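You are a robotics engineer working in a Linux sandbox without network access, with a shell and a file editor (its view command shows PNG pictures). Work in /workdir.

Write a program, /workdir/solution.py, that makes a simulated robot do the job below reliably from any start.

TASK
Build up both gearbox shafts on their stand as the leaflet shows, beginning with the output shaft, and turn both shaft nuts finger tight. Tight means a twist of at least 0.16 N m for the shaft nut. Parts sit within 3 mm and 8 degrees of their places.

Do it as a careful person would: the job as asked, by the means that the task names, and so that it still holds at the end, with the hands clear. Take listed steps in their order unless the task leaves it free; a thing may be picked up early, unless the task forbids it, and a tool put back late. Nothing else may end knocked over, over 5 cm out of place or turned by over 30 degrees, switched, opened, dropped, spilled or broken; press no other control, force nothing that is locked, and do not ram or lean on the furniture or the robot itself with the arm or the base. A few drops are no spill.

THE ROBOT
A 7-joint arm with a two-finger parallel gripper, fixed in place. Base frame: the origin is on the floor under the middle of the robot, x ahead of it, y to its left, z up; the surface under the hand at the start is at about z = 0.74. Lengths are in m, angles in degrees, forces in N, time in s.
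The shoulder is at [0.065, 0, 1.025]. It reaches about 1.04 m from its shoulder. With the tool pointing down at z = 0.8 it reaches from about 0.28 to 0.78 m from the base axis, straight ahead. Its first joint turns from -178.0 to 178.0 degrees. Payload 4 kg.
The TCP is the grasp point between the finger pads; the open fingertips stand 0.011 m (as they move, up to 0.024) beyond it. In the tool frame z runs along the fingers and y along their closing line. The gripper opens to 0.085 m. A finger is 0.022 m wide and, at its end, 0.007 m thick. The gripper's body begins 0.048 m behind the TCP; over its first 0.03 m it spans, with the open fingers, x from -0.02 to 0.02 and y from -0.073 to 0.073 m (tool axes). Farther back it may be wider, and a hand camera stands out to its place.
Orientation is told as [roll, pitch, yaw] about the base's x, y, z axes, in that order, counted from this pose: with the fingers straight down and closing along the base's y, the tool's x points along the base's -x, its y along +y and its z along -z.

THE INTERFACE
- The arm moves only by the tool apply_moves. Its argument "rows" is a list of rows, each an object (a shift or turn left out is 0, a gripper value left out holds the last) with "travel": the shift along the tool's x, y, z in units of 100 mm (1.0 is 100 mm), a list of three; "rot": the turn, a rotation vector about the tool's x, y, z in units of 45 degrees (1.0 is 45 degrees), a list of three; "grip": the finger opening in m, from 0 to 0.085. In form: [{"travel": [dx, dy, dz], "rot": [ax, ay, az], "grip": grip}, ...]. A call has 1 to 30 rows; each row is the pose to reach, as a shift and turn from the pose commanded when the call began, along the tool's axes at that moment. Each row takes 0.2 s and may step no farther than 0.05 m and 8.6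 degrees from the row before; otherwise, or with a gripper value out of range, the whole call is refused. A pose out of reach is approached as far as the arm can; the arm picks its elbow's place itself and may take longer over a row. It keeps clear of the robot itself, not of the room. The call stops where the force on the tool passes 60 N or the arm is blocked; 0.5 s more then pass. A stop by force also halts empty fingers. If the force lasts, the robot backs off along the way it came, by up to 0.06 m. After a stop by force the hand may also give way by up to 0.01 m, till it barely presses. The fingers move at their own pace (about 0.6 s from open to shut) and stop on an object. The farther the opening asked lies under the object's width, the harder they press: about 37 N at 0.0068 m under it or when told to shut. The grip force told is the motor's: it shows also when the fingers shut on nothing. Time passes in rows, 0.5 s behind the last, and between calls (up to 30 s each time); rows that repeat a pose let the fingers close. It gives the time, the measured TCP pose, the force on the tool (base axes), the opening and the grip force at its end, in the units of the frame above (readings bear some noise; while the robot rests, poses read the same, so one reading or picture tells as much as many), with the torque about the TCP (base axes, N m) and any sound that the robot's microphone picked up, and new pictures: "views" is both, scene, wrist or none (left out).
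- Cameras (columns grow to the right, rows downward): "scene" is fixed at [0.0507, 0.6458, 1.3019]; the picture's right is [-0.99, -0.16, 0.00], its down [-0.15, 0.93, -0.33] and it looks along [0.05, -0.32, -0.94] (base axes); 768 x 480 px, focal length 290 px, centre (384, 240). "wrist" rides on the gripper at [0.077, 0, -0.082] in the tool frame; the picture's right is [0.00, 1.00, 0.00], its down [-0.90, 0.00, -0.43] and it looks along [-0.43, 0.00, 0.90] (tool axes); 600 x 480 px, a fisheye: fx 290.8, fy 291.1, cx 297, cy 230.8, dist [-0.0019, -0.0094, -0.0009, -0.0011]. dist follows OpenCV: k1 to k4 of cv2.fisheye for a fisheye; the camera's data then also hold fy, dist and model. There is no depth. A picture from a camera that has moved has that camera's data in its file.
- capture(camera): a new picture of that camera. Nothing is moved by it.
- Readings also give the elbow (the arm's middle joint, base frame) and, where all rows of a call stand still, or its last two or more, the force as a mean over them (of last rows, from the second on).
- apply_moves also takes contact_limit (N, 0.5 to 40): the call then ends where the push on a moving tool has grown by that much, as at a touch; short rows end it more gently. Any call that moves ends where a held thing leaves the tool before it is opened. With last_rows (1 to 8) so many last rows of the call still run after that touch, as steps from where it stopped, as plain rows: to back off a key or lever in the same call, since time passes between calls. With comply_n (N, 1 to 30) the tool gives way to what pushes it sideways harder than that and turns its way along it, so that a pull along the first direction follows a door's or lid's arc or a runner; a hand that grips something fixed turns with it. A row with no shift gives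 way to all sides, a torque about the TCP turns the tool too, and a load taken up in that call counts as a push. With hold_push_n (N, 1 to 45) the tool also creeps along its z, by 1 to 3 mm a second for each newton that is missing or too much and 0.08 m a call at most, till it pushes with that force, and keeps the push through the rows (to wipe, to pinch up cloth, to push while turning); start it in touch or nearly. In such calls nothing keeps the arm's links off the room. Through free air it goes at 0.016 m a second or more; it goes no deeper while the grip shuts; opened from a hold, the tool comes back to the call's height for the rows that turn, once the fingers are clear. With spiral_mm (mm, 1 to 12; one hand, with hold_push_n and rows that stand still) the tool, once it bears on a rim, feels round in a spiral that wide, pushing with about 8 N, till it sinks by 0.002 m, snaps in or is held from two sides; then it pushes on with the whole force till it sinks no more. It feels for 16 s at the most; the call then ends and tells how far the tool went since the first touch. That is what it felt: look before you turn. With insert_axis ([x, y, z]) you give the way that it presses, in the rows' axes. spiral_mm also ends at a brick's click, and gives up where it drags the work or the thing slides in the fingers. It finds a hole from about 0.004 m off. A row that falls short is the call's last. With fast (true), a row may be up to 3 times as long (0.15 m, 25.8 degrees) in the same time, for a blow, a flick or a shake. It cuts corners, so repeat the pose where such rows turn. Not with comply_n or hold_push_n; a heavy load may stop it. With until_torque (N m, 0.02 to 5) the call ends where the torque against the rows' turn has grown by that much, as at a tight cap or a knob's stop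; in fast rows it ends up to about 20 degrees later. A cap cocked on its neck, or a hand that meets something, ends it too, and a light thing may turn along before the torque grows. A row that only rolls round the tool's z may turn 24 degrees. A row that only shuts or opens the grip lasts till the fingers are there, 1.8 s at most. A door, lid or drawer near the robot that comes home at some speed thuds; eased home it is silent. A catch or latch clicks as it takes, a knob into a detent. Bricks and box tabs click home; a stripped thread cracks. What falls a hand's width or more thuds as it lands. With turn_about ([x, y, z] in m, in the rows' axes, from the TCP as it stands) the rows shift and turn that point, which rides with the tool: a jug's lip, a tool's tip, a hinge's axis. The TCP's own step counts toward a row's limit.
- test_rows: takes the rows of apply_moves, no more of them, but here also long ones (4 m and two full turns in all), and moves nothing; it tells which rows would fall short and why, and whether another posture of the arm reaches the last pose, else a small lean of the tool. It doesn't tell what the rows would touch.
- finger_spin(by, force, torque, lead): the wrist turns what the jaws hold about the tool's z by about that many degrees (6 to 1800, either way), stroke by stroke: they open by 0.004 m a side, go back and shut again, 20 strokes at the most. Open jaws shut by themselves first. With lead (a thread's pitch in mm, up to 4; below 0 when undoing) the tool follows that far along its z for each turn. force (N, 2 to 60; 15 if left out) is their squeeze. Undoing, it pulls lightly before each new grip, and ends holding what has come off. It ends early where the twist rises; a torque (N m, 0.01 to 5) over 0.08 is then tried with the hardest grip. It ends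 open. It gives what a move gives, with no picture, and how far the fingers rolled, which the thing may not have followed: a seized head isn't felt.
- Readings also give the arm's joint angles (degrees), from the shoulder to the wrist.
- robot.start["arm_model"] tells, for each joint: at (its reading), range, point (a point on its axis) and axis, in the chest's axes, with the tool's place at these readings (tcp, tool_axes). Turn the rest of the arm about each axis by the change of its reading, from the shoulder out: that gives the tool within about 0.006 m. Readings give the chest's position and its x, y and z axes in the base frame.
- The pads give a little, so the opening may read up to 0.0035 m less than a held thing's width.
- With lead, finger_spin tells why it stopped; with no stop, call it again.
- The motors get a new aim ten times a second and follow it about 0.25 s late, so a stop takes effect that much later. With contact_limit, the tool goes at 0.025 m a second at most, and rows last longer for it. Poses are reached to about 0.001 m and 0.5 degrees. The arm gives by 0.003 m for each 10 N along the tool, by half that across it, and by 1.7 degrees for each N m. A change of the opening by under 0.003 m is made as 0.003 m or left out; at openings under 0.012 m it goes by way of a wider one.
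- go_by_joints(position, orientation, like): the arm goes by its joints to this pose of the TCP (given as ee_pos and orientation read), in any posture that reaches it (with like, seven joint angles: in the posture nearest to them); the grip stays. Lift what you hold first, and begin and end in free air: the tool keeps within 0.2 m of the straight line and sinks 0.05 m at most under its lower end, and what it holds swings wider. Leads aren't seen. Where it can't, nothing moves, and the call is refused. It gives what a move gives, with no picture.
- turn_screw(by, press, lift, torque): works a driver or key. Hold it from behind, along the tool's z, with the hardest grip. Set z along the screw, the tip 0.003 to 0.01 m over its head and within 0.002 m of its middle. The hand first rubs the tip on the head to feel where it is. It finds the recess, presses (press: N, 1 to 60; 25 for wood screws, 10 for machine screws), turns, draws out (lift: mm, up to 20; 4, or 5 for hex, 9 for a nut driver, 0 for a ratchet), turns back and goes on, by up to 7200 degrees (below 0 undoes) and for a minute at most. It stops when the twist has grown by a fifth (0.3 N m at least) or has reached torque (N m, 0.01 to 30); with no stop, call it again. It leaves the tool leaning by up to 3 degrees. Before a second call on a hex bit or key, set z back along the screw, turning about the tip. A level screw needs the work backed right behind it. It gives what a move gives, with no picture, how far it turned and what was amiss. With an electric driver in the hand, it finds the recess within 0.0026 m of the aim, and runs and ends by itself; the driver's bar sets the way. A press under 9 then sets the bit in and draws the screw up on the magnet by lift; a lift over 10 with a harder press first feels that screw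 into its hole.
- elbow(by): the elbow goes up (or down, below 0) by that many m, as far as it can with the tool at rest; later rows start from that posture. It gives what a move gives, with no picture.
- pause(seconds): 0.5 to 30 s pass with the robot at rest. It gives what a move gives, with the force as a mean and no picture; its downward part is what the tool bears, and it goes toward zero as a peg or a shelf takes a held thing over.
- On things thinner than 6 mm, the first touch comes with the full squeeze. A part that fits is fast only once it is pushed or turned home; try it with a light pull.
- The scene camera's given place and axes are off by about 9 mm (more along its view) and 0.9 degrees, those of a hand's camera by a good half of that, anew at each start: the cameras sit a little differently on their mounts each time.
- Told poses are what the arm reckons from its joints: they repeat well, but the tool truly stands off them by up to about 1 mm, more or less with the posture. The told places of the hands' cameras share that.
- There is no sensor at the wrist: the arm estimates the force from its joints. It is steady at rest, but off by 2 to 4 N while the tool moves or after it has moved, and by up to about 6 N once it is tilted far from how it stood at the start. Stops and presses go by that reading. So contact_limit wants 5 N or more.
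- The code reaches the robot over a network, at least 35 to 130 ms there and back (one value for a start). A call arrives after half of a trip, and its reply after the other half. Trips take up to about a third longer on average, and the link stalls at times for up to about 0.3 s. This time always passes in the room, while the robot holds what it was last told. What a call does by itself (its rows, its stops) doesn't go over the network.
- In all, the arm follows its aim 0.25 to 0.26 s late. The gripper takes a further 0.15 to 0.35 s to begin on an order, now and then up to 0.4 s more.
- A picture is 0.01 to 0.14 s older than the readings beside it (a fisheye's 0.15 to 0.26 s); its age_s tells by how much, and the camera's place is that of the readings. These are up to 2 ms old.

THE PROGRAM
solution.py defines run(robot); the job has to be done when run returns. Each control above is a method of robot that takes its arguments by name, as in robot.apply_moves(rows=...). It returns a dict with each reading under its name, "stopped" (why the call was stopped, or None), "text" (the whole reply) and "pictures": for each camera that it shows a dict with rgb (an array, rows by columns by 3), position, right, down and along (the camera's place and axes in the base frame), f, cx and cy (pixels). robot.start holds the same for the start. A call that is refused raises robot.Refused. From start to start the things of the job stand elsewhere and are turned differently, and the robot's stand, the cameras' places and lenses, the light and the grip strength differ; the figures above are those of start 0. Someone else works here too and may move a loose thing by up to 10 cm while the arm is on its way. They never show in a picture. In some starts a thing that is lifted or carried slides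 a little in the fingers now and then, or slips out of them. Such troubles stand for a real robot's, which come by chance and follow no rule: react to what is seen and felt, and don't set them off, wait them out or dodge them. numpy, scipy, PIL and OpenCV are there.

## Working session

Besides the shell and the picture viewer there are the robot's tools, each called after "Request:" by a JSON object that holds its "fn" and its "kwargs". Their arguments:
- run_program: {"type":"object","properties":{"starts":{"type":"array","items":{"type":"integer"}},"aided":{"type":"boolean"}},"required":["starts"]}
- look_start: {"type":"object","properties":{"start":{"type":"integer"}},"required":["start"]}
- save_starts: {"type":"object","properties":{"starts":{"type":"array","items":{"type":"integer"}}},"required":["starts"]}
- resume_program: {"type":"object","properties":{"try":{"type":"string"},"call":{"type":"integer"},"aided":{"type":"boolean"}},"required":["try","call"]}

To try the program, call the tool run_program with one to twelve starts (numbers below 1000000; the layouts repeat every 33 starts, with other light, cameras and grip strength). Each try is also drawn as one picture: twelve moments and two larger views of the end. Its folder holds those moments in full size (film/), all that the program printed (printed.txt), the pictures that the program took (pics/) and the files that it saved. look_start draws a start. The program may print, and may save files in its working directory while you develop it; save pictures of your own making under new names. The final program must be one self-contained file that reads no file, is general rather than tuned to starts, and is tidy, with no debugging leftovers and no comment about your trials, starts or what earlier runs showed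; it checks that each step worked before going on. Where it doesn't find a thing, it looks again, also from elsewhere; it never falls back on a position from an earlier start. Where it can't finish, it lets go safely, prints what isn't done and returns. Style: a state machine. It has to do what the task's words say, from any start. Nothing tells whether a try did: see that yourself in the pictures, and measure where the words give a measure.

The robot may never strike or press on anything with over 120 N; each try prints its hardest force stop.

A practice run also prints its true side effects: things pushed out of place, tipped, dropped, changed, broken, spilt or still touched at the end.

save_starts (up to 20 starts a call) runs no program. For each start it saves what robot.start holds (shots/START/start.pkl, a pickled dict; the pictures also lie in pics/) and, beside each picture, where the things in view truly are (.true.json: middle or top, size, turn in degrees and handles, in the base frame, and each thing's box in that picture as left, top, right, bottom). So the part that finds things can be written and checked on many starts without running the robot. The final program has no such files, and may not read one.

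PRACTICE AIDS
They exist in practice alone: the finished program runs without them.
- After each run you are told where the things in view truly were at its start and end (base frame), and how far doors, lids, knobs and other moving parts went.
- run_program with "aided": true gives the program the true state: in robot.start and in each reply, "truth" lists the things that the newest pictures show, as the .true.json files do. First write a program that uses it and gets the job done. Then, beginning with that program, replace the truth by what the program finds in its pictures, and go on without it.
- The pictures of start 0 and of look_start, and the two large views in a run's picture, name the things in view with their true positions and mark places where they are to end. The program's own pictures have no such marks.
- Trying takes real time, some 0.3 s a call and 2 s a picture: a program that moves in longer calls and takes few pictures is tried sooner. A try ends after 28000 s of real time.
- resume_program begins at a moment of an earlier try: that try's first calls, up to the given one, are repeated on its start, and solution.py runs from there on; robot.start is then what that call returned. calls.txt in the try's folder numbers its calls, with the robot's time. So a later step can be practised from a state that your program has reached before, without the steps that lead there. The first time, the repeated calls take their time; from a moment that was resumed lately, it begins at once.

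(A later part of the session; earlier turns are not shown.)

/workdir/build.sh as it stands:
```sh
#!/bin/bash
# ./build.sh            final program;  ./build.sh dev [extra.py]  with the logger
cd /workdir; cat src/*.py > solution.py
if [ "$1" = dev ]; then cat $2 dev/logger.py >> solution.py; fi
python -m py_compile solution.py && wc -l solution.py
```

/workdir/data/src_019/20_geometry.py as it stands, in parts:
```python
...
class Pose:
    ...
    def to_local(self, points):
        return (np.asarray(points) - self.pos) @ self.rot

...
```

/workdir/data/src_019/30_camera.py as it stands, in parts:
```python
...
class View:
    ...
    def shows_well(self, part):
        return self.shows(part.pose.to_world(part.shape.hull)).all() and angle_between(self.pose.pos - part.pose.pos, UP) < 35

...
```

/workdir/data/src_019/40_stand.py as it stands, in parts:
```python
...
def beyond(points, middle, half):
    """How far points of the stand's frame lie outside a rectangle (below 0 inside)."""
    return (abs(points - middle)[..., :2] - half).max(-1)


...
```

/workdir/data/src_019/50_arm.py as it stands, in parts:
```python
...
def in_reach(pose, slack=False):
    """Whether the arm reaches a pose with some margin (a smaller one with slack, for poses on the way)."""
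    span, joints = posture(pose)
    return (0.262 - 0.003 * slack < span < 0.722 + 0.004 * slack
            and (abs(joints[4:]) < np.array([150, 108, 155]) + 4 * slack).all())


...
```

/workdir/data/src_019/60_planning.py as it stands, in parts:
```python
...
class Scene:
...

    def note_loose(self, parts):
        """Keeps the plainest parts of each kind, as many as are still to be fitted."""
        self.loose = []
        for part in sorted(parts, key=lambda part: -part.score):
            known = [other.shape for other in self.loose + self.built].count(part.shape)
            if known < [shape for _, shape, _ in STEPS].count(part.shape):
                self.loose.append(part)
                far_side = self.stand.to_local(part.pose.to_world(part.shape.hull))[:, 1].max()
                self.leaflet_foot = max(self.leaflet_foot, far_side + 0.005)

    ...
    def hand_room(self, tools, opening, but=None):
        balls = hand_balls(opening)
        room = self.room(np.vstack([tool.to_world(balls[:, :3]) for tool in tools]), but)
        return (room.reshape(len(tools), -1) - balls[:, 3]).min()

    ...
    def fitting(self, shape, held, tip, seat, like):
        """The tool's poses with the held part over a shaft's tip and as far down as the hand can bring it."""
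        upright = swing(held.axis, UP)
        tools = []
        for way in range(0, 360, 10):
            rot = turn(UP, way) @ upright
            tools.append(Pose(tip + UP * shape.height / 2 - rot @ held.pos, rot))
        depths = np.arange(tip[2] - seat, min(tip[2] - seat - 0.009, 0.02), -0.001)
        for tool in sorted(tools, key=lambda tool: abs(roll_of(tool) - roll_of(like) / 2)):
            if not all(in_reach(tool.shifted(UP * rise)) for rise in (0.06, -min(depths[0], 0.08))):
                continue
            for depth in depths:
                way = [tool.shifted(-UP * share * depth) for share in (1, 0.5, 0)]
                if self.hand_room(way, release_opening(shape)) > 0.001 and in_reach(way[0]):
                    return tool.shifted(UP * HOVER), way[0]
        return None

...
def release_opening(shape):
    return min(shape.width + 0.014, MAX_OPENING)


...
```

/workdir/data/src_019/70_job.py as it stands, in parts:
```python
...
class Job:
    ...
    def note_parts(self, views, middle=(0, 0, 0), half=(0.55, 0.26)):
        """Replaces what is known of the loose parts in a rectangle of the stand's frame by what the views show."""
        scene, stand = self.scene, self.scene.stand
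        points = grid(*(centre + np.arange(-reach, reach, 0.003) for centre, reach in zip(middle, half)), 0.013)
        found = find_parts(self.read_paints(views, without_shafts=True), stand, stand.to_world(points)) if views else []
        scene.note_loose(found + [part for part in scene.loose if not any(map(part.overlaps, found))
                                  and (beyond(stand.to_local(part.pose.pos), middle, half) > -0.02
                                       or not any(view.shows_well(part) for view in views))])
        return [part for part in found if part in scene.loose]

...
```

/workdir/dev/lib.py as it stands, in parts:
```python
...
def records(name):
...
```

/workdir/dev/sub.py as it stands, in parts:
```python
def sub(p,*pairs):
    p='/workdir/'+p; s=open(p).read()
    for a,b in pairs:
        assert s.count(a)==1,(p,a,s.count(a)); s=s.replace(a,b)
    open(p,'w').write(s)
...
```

View /workdir/pics/m.png

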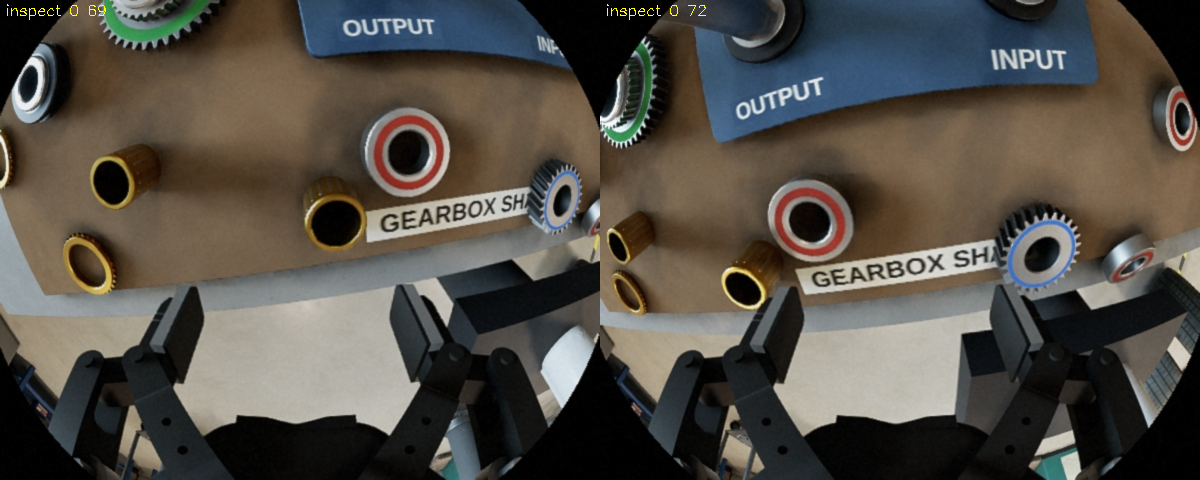

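```bash
cd /workdir && python - <<'E'
exec(open('dev/lib.py').read())
for r in records('019_start36'):
    if r['state']=='inspect' and r['step']==0: print(r['t'],[(x[1].round(3),round(x[3],1)) for x in r['loose'] if 'bush' in x[0]])
E
cat > /tmp/p.py <<'E'
exec(open('/workdir/dev/sub.py').read())
sub('src/60_planning.py',
('''    def note_loose(self, parts):
        """Keeps the plainest parts of each kind, as many as are still to be fitted."""
        self.loose = []
        for part in sorted(parts, key=lambda part: -part.score):
''','''    def note_loose(self, seen, remembered=()):
        """Keeps the plainest parts of each kind, as many as are still to be fitted; what is just seen counts double."""
        self.loose = []
        for part in sorted([*seen, *remembered], key=lambda part: -part.score * (1 + (part in seen))):
'''),
('if self.hand_room(way, release_opening(shape)) > 0.001 and in_reach(way[0]):','if self.hand_room(way, release_opening(shape)) > 0.003 and in_reach(way[0]):'))
sub('src/70_job.py',
('''        scene.note_loose(found + [part for part in scene.loose if not any(map(part.overlaps, found))
                                  and (beyond(stand.to_local(part.pose.pos), middle, half) > -0.02
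                                       or not any(view.shows_well(part) for view in views))])
''','''        unchecked = [part for part in scene.loose if beyond(stand.to_local(part.pose.pos), middle, half) > -0.02
                     or not any(view.shows_well(part) for view in views)]
        scene.note_loose(found, [part for part in unchecked if not any(map(part.overlaps, found))])
'''))
E
python /tmp/p.py; N=600 python dev/a8.py | grep "NO\|skews" | cut -c1-250; cat dev/drop.py
```

```text
68.7 [(array([0.278, 0.429, 0.77 ]), np.float64(20.7)), (array([0.361, 0.487, 0.77 ]), np.float64(19.2))]
71.5 [(array([0.278, 0.429, 0.77 ]), np.float64(20.7)), (array([0.361, 0.487, 0.77 ]), np.float64(19.2))]
84.5 [(array([0.278, 0.429, 0.77 ]), np.float64(20.7)), (array([0.361, 0.487, 0.77 ]), np.float64(19.2))]
87.2 [(array([0.278, 0.429, 0.77 ]), np.float64(20.7)), (array([0.361, 0.487, 0.77 ]), np.float64(19.2))]
100.7 [(array([0.278, 0.429, 0.77 ]), np.float64(20.7)), (array([0.361, 0.487, 0.77 ]), np.float64(19.2))]
103.5 [(array([0.278, 0.429, 0.77 ]), np.float64(20.7)), (array([0.361, 0.487, 0.77 ]), np.float64(19.2))]
120.5 [(array([0.278, 0.429, 0.77 ]), np.float64(20.7)), (array([0.361, 0.487, 0.77 ]), np.float64(19.2))]
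123.9 [(array([0.278, 0.429, 0.77 ]), np.float64(20.7)), (array([0.361, 0.487, 0.77 ]), np.float64(19.2))]
 1  2 green  [-0.18  0.11] r0.68 tilt 179 NO PLAN False bend 0 twist 0 edge 0.000 tilt 0 0.0s
576 bend<25 134 <15 63 twist>100 52 edge>-.02 10 tilted 33 time 0.24830817454166676 0.5163936990000018 skews (array([ 0.,  8., 16., 25., 35., 45., 60., 75.]), array([414,  42,  24,  32,  25,  18,  19,   2]))


# ======== practice only: opens the fingers once in each step's carry, to try out the recovery
_rng = None; _done = set()
def inject(r, n, k):
    global _rng
    job = _J.get('job')
    if n == 'apply_moves' and _J.get('state') == 'carry' and job.step not in _done and len(k['rows']) > 4:
        _rng = _rng or np.random.default_rng(int(abs(job.scene.stand.pos[0]) * 1e7))
        _done.add(job.step); i = int(_rng.integers(1, len(k['rows']) - 1)); w = job.shape.width
        rows = [dict(x) for x in k['rows'][:i + 3]]
        for x in rows[i:]: x['grip'] = min(w + 0.008, .085)
        r.apply_moves(rows=rows)
        return r.apply_moves(rows=[{'grip': w - SQUEEZE}] * 2)
    return getattr(r, n)(**k)
```

```bash
cd /workdir && ./build.sh && cp solution.py data/final_020_untested.py && ./build.sh dev dev/drop.py
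```

```text
1477 solution.py
1560 solution.py
```

Request:
{"fn": "run_program", "kwargs": {"starts": [38,39,40,41,42,43], "aided": true}}

```text
start 38: the program ran to its end; ended at 2300 s after 1168 calls; force stops 0; side effects: shafts ring1 was dropped, not set down; shafts second was dropped, not set down; shafts bush1 was dropped, not set down; shafts spacer1 was dropped, not set down; shafts bearing3 was dropped, not set down; shafts large was dropped, not set down; picture: runs/020_start38/film.png
truly, at the start (base frame, m): ball bearing middle [0.358, 0.68, 0.755], turned 88.0 degrees; needle bush middle [0.287, 0.4, 0.77], turned -159.0 degrees; green ringed gear middle [0.363, 0.257, 0.77], turned 177.0 degrees; baulk ring middle [0.083, 0.515, 0.756], turned 163.0 degrees; synchro hub middle [0.214, 0.452, 0.764], turned -119.0 degrees; baulk ring middle [0.169, 0.623, 0.756], turned -46.0 degrees; needle bush middle [0.299, 0.77, 0.756], turned -42.0 degrees; orange ringed gear middle [0.332, 0.526, 0.77], turned 106.0 degrees; ball bearing middle [0.447, 0.553, 0.759], turned 128.0 degrees; ball bearing middle [0.231, 0.312, 0.756], turned 111.0 degrees; yellow ringed pinion middle [0.533, 0.209, 0.761], turned 126.0 degrees; spacer sleeve middle [0.591, 0.139, 0.76], turned -177.0 degrees; red ringed pinion middle [0.626, 0.366, 0.761], turned -6.0 degrees; spacer sleeve middle [0.758, 0.08, 0.754], turned 115.0 degrees; blue ringed pinion middle [0.813, 0.139, 0.758], turned -152.0 degrees; ball bearing middle [0.416, 0.139, 0.759], turned 148.0 degrees
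truly, at the end (base frame, m): ball bearing middle [0.491, 0.331, 0.882], turned 41.0 degrees; green ringed gear middle [0.396, 0.429, 0.807], turned -174.0 degrees; orange ringed gear middle [0.397, 0.429, 0.867], turned 88.0 degrees; ball bearing middle [0.397, 0.429, 0.893], turned 150.0 degrees; yellow ringed pinion middle [0.491, 0.331, 0.798], turned -12.0 degrees; red ringed pinion middle [0.491, 0.331, 0.832], turned 32.0 degrees; blue ringed pinion middle [0.491, 0.331, 0.866], turned -117.0 degrees; ball bearing middle [0.491, 0.331, 0.781], turned -148.0 degrees; shaft nut middle [0.397, 0.429, 0.908], turned 157.0 degrees; shaft nut middle [0.491, 0.331, 0.898], turned -38.0 degrees; shaft stand middle [0.444, 0.38, 0.832], turned -46.0 degrees; brown kit board middle [0.422, 0.359, 0.746], turned -46.0 degrees
Both shafts are built up and their nuts are tight.

start 39: the program ran to its end; ended at 2398 s after 1259 calls; force stops 0; side effects: shafts large was dropped, not set down; shafts hub was dropped, not set down; shafts bush1 was dropped, not set down; shafts spacer0 was dropped, not set down; shafts nut1 was dropped, not set down; shafts spacer1 was dropped, not set down; picture: runs/020_start39/film.png
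truly, at the start (base frame, m): ball bearing middle [0.516, 0.414, 0.759], turned 34.0 degrees; needle bush middle [0.325, 0.256, 0.77], turned 63.0 degrees; green ringed gear middle [0.361, 0.535, 0.77], turned 27.0 degrees; baulk ring middle [0.104, 0.544, 0.756], turned 145.0 degrees; synchro hub middle [0.263, 0.469, 0.764], turned 141.0 degrees; baulk ring middle [0.212, 0.361, 0.756], turned -119.0 degrees; needle bush middle [0.376, 0.67, 0.755], turned -58.0 degrees; orange ringed gear middle [0.232, 0.678, 0.77], turned -6.0 degrees; ball bearing middle [0.463, 0.479, 0.759], turned -169.0 degrees; ball bearing middle [0.66, -0.005, 0.759], turned -60.0 degrees; yellow ringed pinion middle [0.742, 0.015, 0.757], turned 42.0 degrees; spacer sleeve middle [0.291, 0.209, 0.76], turned -63.0 degrees; red ringed pinion middle [0.679, 0.158, 0.761], turned -124.0 degrees; spacer sleeve middle [0.77, 0.142, 0.756], turned 150.0 degrees; blue ringed pinion middle [0.369, 0.121, 0.761], turned -178.0 degrees; ball bearing middle [0.576, 0.078, 0.759], turned -48.0 degrees
truly, at the end (base frame, m): ball bearing middle [0.395, 0.377, 0.893], turned 1.0 degrees; green ringed gear middle [0.396, 0.376, 0.807], turned 9.0 degrees; synchro hub middle [0.395, 0.376, 0.837], turned -89.0 degrees; orange ringed gear middle [0.395, 0.377, 0.867], turned -30.0 degrees; ball bearing middle [0.483, 0.272, 0.882], turned -29.0 degrees; yellow ringed pinion middle [0.483, 0.272, 0.798], turned 52.0 degrees; red ringed pinion middle [0.482, 0.272, 0.832], turned -118.0 degrees; blue ringed pinion middle [0.483, 0.272, 0.866], turned 133.0 degrees; ball bearing middle [0.482, 0.272, 0.781], turned -23.0 degrees; shaft nut middle [0.482, 0.272, 0.898], turned -118.0 degrees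; shaft nut middle [0.395, 0.376, 0.908], turned 164.0 degrees; shaft stand middle [0.439, 0.324, 0.832], turned -50.0 degrees; brown kit board middle [0.416, 0.305, 0.746], turned -50.0 degrees; gearbox shaft set leaflet middle [0.662, 0.568, 0.873], turned -51.0 degrees
Both shafts are built up and their nuts are tight.

start 40: the program ran to its end; ended at 1633 s after 837 calls; force stops 0; side effects: shafts bearing0 was dropped, not set down; shafts hub was dropped, not set down; shafts nut1 was dropped, not set down; shafts ring1 was dropped, not set down; shafts first was dropped, not set down; shafts bearing2 was dropped, not set down; picture: runs/020_start40/film.png
truly, at the start (base frame, m): ball bearing middle [0.185, 0.404, 0.759], turned 59.0 degrees; needle bush middle [-0.054, 0.589, 0.755], turned -128.0 degrees; green ringed gear middle [0.307, 0.582, 0.77], turned -44.0 degrees; baulk ring middle [0.08, 0.5, 0.756], turned -94.0 degrees; synchro hub middle [0.512, 0.486, 0.761], turned -69.0 degrees; baulk ring middle [0.178, 0.539, 0.756], turned 100.0 degrees; needle bush middle [0.251, 0.356, 0.77], turned 14.0 degrees; orange ringed gear middle [0.131, 0.67, 0.77], turned 95.0 degrees; ball bearing middle [0.419, 0.571, 0.757], turned 66.0 degrees; ball bearing middle [0.5, 0.152, 0.759], turned -174.0 degrees; yellow ringed pinion middle [0.65, 0.145, 0.761], turned 108.0 degrees; spacer sleeve middle [0.574, 0.219, 0.76], turned 150.0 degrees; red ringed pinion middle [0.5, 0.275, 0.761], turned -33.0 degrees; spacer sleeve middle [0.711, 0.261, 0.76], turned -73.0 degrees; blue ringed pinion middle [0.338, 0.3, 0.761], turned 86.0 degrees; ball bearing middle [0.536, 0.044, 0.759], turned 109.0 degrees
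truly, at the end (base frame, m): ball bearing middle [0.351, 0.446, 0.893], turned -11.0 degrees; green ringed gear middle [0.352, 0.446, 0.807], turned -48.0 degrees; synchro hub middle [0.352, 0.446, 0.837], turned -75.0 degrees; orange ringed gear middle [0.351, 0.447, 0.867], turned -98.0 degrees; ball bearing middle [0.471, 0.314, 0.773], turned -153.0 degrees; yellow ringed pinion middle [0.65, 0.145, 0.761], turned 108.0 degrees; spacer sleeve middle [0.574, 0.219, 0.76], turned 150.0 degrees; red ringed pinion middle [0.501, 0.274, 0.761], turned -34.0 degrees; spacer sleeve middle [0.711, 0.261, 0.76], turned -73.0 degrees; blue ringed pinion middle [0.338, 0.3, 0.761], turned 86.0 degrees; ball bearing middle [0.45, 0.352, 0.792], turned 39.0 degrees; shaft nut middle [0.464, 0.078, 0.759], turned -50.0 degrees; shaft nut middle [0.351, 0.446, 0.908], turned -137.0 degrees; shaft stand middle [0.401, 0.399, 0.832], turned -44.0 degrees; brown kit board middle [0.38, 0.378, 0.746], turned -44.0 degrees; gearbox shaft set leaflet middle [0.596, 0.635, 0.873], turned -43.0 degrees
Stopped at the ball bearing: could not pick it up.
Not done: ball bearing (input shaft), yellow ringed pinion (input shaft), spacer sleeve (input shaft), red ringed pinion (input shaft), spacer sleeve (input shaft), blue ringed pinion (input shaft), ball bearing (input shaft), shaft nut (input shaft)

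start 41: the program ran to its end; ended at 763 s after 396 calls; force stops 0; side effects: shafts hub on the floor; picture: runs/020_start41/film.png
truly, at the start (base frame, m): ball bearing middle [0.162, 0.558, 0.759], turned 57.0 degrees; needle bush middle [0.219, 0.356, 0.77], turned 91.0 degrees; green ringed gear middle [0.228, 0.618, 0.77], turned -43.0 degrees; baulk ring middle [0.061, 0.446, 0.756], turned -178.0 degrees; synchro hub middle [0.068, 0.582, 0.764], turned 69.0 degrees; baulk ring middle [-0.059, 0.599, 0.756], turned -143.0 degrees; needle bush middle [0.152, 0.694, 0.77], turned 102.0 degrees; orange ringed gear middle [0.088, 0.79, 0.77], turned 105.0 degrees; ball bearing middle [0.137, 0.376, 0.759], turned -173.0 degrees; ball bearing middle [0.235, 0.266, 0.759], turned -155.0 degrees; yellow ringed pinion middle [0.549, 0.085, 0.761], turned 17.0 degrees; spacer sleeve middle [0.542, 0.423, 0.755], turned -100.0 degrees; red ringed pinion middle [0.454, 0.321, 0.761], turned -65.0 degrees; spacer sleeve middle [0.525, 0.351, 0.76], turned -172.0 degrees; blue ringed pinion middle [0.379, 0.239, 0.761], turned 68.0 degrees; ball bearing middle [0.667, 0.174, 0.756], turned 49.0 degrees
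truly, at the end (base frame, m): ball bearing middle [0.075, 0.392, 0.756], turned -103.0 degrees; needle bush middle [0.274, 0.482, 0.807], turned 93.0 degrees; green ringed gear middle [0.274, 0.482, 0.807], turned -57.0 degrees; baulk ring middle [0.274, 0.482, 0.824], turned 162.0 degrees; synchro hub middle [0.382, -1.866, 0.03], turned -94.0 degrees; baulk ring middle [-0.059, 0.599, 0.756], turned -143.0 degrees; needle bush middle [0.152, 0.694, 0.77], turned 102.0 degrees; orange ringed gear middle [0.088, 0.79, 0.77], turned 105.0 degrees; ball bearing middle [0.235, 0.266, 0.759], turned -155.0 degrees; yellow ringed pinion middle [0.549, 0.085, 0.761], turned 17.0 degrees; spacer sleeve middle [0.542, 0.423, 0.755], turned -100.0 degrees; red ringed pinion middle [0.454, 0.321, 0.761], turned -65.0 degrees; spacer sleeve middle [0.525, 0.351, 0.76], turned -172.0 degrees; blue ringed pinion middle [0.379, 0.239, 0.761], turned 68.0 degrees; ball bearing middle [0.667, 0.174, 0.756], turned 49.0 degrees; shaft nut middle [0.661, 0.308, 0.755], turned 148.0 degrees
Stopped at the synchro hub: could not find it.
Not done: synchro hub (output shaft), baulk ring (output shaft), needle bush (output shaft), orange ringed gear (output shaft), ball bearing (output shaft), shaft nut (output shaft), ball bearing (input shaft), yellow ringed pinion (input shaft), spacer sleeve (input shaft), red ringed pinion (input shaft), spacer sleeve (input shaft), blue ringed pinion (input shaft), ball bearing (input shaft), shaft nut (input shaft)

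start 42: the program ran to its end; ended at 527 s after 271 calls; force stops 0; side effects: none; picture: runs/020_start42/film.png
truly, at the start (base frame, m): ball bearing middle [0.421, 0.21, 0.757], turned -2.0 degrees; needle bush middle [0.137, 0.449, 0.77], turned -9.0 degrees; green ringed gear middle [0.378, 0.629, 0.77], turned -72.0 degrees; baulk ring middle [0.071, 0.589, 0.756], turned 156.0 degrees; synchro hub middle [0.232, 0.459, 0.764], turned 57.0 degrees; baulk ring middle [0.13, 0.654, 0.756], turned 177.0 degrees; needle bush middle [0.33, 0.748, 0.755], turned -38.0 degrees; orange ringed gear middle [0.163, 0.752, 0.764], turned 130.0 degrees; ball bearing middle [0.162, 0.553, 0.759], turned -50.0 degrees; ball bearing middle [0.353, 0.369, 0.759], turned -94.0 degrees; yellow ringed pinion middle [0.741, 0.214, 0.761], turned -25.0 degrees; spacer sleeve middle [0.529, 0.216, 0.76], turned -48.0 degrees; red ringed pinion middle [0.645, 0.326, 0.761], turned -47.0 degrees; spacer sleeve middle [0.696, 0.433, 0.754], turned -146.0 degrees; blue ringed pinion middle [0.711, 0.123, 0.761], turned 166.0 degrees; ball bearing middle [0.862, 0.26, 0.759], turned 160.0 degrees
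truly, at the end (base frame, m): ball bearing middle [0.421, 0.21, 0.757], turned -2.0 degrees; needle bush middle [0.411, 0.472, 0.807], turned -41.0 degrees; green ringed gear middle [0.367, 0.562, 0.77], turned 123.0 degrees; baulk ring middle [0.071, 0.589, 0.756], turned 156.0 degrees; synchro hub middle [0.232, 0.459, 0.764], turned 57.0 degrees; baulk ring middle [0.13, 0.654, 0.756], turned 177.0 degrees; needle bush middle [0.33, 0.748, 0.755], turned -38.0 degrees; orange ringed gear middle [0.163, 0.752, 0.764], turned 130.0 degrees; ball bearing middle [0.162, 0.553, 0.759], turned -50.0 degrees; ball bearing middle [0.411, 0.472, 0.781], turned -81.0 degrees; yellow ringed pinion middle [0.741, 0.214, 0.761], turned -25.0 degrees; spacer sleeve middle [0.529, 0.216, 0.76], turned -48.0 degrees; red ringed pinion middle [0.645, 0.326, 0.761], turned -47.0 degrees; spacer sleeve middle [0.697, 0.433, 0.754], turned -146.0 degrees; blue ringed pinion middle [0.711, 0.123, 0.761], turned 166.0 degrees; ball bearing middle [0.862, 0.26, 0.759], turned 160.0 degrees
Stopped at the green ringed gear: could not find a way to take it.
Not done: green ringed gear (output shaft), baulk ring (output shaft), synchro hub (output shaft), baulk ring (output shaft), needle bush (output shaft), orange ringed gear (output shaft), ball bearing (output shaft), shaft nut (output shaft), ball bearing (input shaft), yellow ringed pinion (input shaft), spacer sleeve (input shaft), red ringed pinion (input shaft), spacer sleeve (input shaft), blue ringed pinion (input shaft), ball bearing (input shaft), shaft nut (input shaft)

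start 43: the program ran to its end; ended at 606 s after 318 calls; force stops 0; side effects: none; picture: runs/020_start43/film.png
truly, at the start (base frame, m): ball bearing middle [0.147, 0.504, 0.758], turned -34.0 degrees; needle bush middle [0.127, 0.729, 0.755], turned -132.0 degrees; green ringed gear middle [0.397, 0.647, 0.77], turned -121.0 degrees; baulk ring middle [0.234, 0.441, 0.756], turned 162.0 degrees; synchro hub middle [0.271, 0.615, 0.764], turned -48.0 degrees; baulk ring middle [0.32, 0.515, 0.756], turned 171.0 degrees; needle bush middle [0.481, 0.581, 0.77], turned -90.0 degrees; orange ringed gear middle [0.342, 0.757, 0.77], turned -153.0 degrees; ball bearing middle [0.365, 0.376, 0.759], turned -142.0 degrees; ball bearing middle [0.388, 0.3, 0.759], turned -131.0 degrees; yellow ringed pinion middle [0.404, 0.211, 0.758], turned -52.0 degrees; spacer sleeve middle [0.768, 0.112, 0.757], turned 78.0 degrees; red ringed pinion middle [0.773, 0.227, 0.761], turned 3.0 degrees; spacer sleeve middle [0.446, 0.269, 0.76], turned 51.0 degrees; blue ringed pinion middle [0.524, 0.078, 0.759], turned 133.0 degrees; ball bearing middle [0.629, 0.255, 0.759], turned -45.0 degrees
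truly, at the end (base frame, m): ball bearing middle [0.146, 0.504, 0.758], turned -34.0 degrees; needle bush middle [0.127, 0.729, 0.755], turned -132.0 degrees; green ringed gear middle [0.405, 0.561, 0.77], turned 158.0 degrees; baulk ring middle [0.234, 0.441, 0.756], turned 162.0 degrees; synchro hub middle [0.271, 0.615, 0.764], turned -48.0 degrees; baulk ring middle [0.32, 0.515, 0.756], turned 171.0 degrees; needle bush middle [0.433, 0.476, 0.807], turned -156.0 degrees; orange ringed gear middle [0.342, 0.757, 0.77], turned -153.0 degrees; ball bearing middle [0.434, 0.476, 0.781], turned -157.0 degrees; ball bearing middle [0.388, 0.3, 0.759], turned -131.0 degrees; yellow ringed pinion middle [0.404, 0.211, 0.758], turned -52.0 degrees; spacer sleeve middle [0.768, 0.112, 0.757], turned 78.0 degrees; red ringed pinion middle [0.773, 0.227, 0.761], turned 3.0 degrees; spacer sleeve middle [0.446, 0.269, 0.76], turned 51.0 degrees; blue ringed pinion middle [0.524, 0.078, 0.759], turned 133.0 degrees; ball bearing middle [0.629, 0.255, 0.759], turned -45.0 degrees
Stopped at the green ringed gear: could not find a way to take it.
Not done: green ringed gear (output shaft), baulk ring (output shaft), synchro hub (output shaft), baulk ring (output shaft), needle bush (output shaft), orange ringed gear (output shaft), ball bearing (output shaft), shaft nut (output shaft), ball bearing (input shaft), yellow ringed pinion (input shaft), spacer sleeve (input shaft), red ringed pinion (input shaft), spacer sleeve (input shaft), blue ringed pinion (input shaft), ball bearing (input shaft), shaft nut (input shaft)
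```

```bash
cd /workdir; N=12 python dev/sum.py 020 | cut -c1-160
```

```text
== 020_start38 t 2296 j3 70 drops 18 surveys 21 touches 0 cpu 341.
 9 inspect shaft t1005 [0.704 0.3075 0.7555] tilt 43 s15.8 c2.77 e0.70 skew 45 lean 19 roll -3 grip 14.0 -> pick
 9 survey shaft t1047 missing 1 -> choose
 9 inspect shaft t1066 -> survey
 9 survey shaft t1101 missing 1 -> choose
 9 inspect shaft t1116 -> survey
 9 survey shaft t1142 missing 1 -> choose
 9 inspect shaft t1156 -> survey
 9 survey shaft t1190 missing 1 -> choose
 9 pick shaft t1217 dw 18.4 -> inspect
 9 inspect shaft t1223 -> inspect
16 inspect ball b t2030 -> drag
16 drag ball b t2054 -> inspect
== 020_start39 t 2393 j3 82 drops 25 surveys 25 touches 0 cpu 361.
== 020_start40 t 1628 j3 70 drops 11 surveys 11 touches 0 cpu 258.
 0 aim ball b t169 moved 3.8 8 fit [-3.4 0.1 -1.7] c1.79 e0.31 true [-3. 0.3 -0.9] tilt 9 -> carry
 2 inspect green t360 [0.3191 0.5401 0.7698] tilt 0 s29.6 c2.01 e0.31 skew 0 lean 0 roll -3 grip 8.7 -> pick
 9 pick shaft t1060 dw 4.3 -> carry
10 survey ball b t1268 missing 1 -> choose
10 check_seat ball b t1312 off [-0. -0.2 13.4] tilt 1 c2.20 e0.55 true [ 0.7 -0.2 13.5] 3 off [ 0.1 -0.5 13.8] tilt 4 c2.19 e0.54 true [ 0.7 -0.2 13.5] 3 -> pic
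10 check_seat ball b t1350 off [ 0.2 0. 13.6] tilt 1 c2.04 e0.53 true [ 0.7 -0.2 13.5] 3 off [ 0.4 -0.2 14.1] tilt 4 c2.18 e0.56 true [ 0.7 -0.2 13.5] 3 -> pick
10 carry ball b t1364 -> set_down
 * set_down  contact_limit t 1371.9 z 0.7751 F [0.0, -2.1, 2.6] w 0.0511 row 9: changed by was asked; the commanded pose n {'row 9': "touch; the commanded pose 
10 set_down ball b t1375 -> find_stand
10 find_stand ball b t1419 missing 1 -> choose
10 check_seat ball b t1468 off [-0. 0. 11.8] tilt 1 c2.13 e0.56 true [ 0.3 -0.2 10.5] 3 off [-0.1 -0.2 11.9] tilt 4 c2.15 e0.55 true [ 0.3 -0.2 10.5] 3 -> pick
10 check_seat ball b t1505 off [ 0.1 0.1 11.8] tilt 1 c2.09 e0.54 true [ 0.3 -0.2 11.5] 3 off [ 0.2 -0.2 12.4] tilt 4 c2.18 e0.54 true [ 0.3 -0.2 11.5] 3 -> pic
== 020_start41 t 747 j3 77 drops 5 surveys 10 touches 0 cpu 183.
 4 survey synchr t544 missing 1 -> choose
 4 survey synchr t587 missing 1 -> choose
 4 survey synchr t622 missing 1 -> choose
 4 survey synchr t668 missing 1 -> choose
 4 survey synchr t702 missing 1 -> choose
 4 survey synchr t747 missing 1 -> choose
== 020_start42 t 523 j3 49 drops 3 surveys 3 touches 0 cpu 124.
 2 inspect green t332 -> drag
 2 drag green t348 -> inspect
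 2 inspect green t358 -> inspect
 2 inspect green t370 -> drag
 2 drag green t383 -> inspect
 2 inspect green t391 -> inspect
 2 inspect green t401 -> drag
 2 drag green t416 -> inspect
 2 inspect green t426 -> inspect
 2 inspect green t438 -> drag
 2 drag green t451 -> inspect
 2 inspect green t461 -> inspect
== 020_start43 t 602 j3 48 drops 4 surveys 4 touches 1 cpu 159.
 2 inspect green t424 -> drag
 2 drag green t438 -> inspect
 2 inspect green t446 -> inspect
 2 inspect green t456 -> drag
 2 drag green t469 -> inspect
 2 inspect green t478 -> inspect
 2 inspect green t489 -> drag
 2 drag green t504 -> inspect
 2 inspect green t512 -> inspect
 2 inspect green t521 -> drag
 2 drag green t537 -> inspect
 2 inspect green t546 -> inspect
```

```bash
cd /workdir && cat build.sh && ./build.sh && wc -l solution.py src/*.py && cmp solution.py data/final_020_untested.py; ls dev data | head -80
```

```text
#!/bin/bash
# ./build.sh            final program;  ./build.sh dev [extra.py]  with the logger
cd /workdir; cat src/*.py > solution.py
if [ "$1" = dev ]; then cat $2 dev/logger.py >> solution.py; fi
python -m py_compile solution.py && wc -l solution.py
1477 solution.py
  1477 solution.py
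    14 src/10_header.py
    73 src/20_geometry.py
    54 src/25_paints.py
   107 src/30_camera.py
   123 src/35_shapes.py
    45 src/36_parts.py
   131 src/40_stand.py
   203 src/45_finding.py
   115 src/50_arm.py
   231 src/60_planning.py
   381 src/70_job.py
  2954 total
data:
calib.pkl
calib_old.pkl
f4.pkl
final_014.py
final_020_untested.py
found.pkl
layouts.pkl
odd.pkl
paints.pkl
runs
src_012
src_016
src_018
src_019
survey_0.pkl
survey_1.pkl
survey_13.pkl
survey_17.pkl
survey_21.pkl
survey_30.pkl
survey_31.pkl
survey_4.pkl
survey_6.pkl
survey_9.pkl

dev:
a1.py
a2.py
a3.py
a4.py
a5.py
a6.py
a7.py
a8.py
b1.py
b2.py
b3.py
ba.py
c1.py
c2.py
c3.py
c4.py
cam.py
d1.py
d2.py
d3.py
d4.py
d5.py
d6.py
d7.py
d8.py
d9.py
drop.py
e1.py
e2.py
e3.py
e4.py
e5.py
e6.py
e7.py
e8.py
em.py
f1.py
f2.py
f3.py
f4.py
f5.py
f6.py
geom.py
h0.npy
head.py
lib.py
logger.py
meas.py
rough.json
rough.py
rough_tab.py
sub.py
sum.py
```

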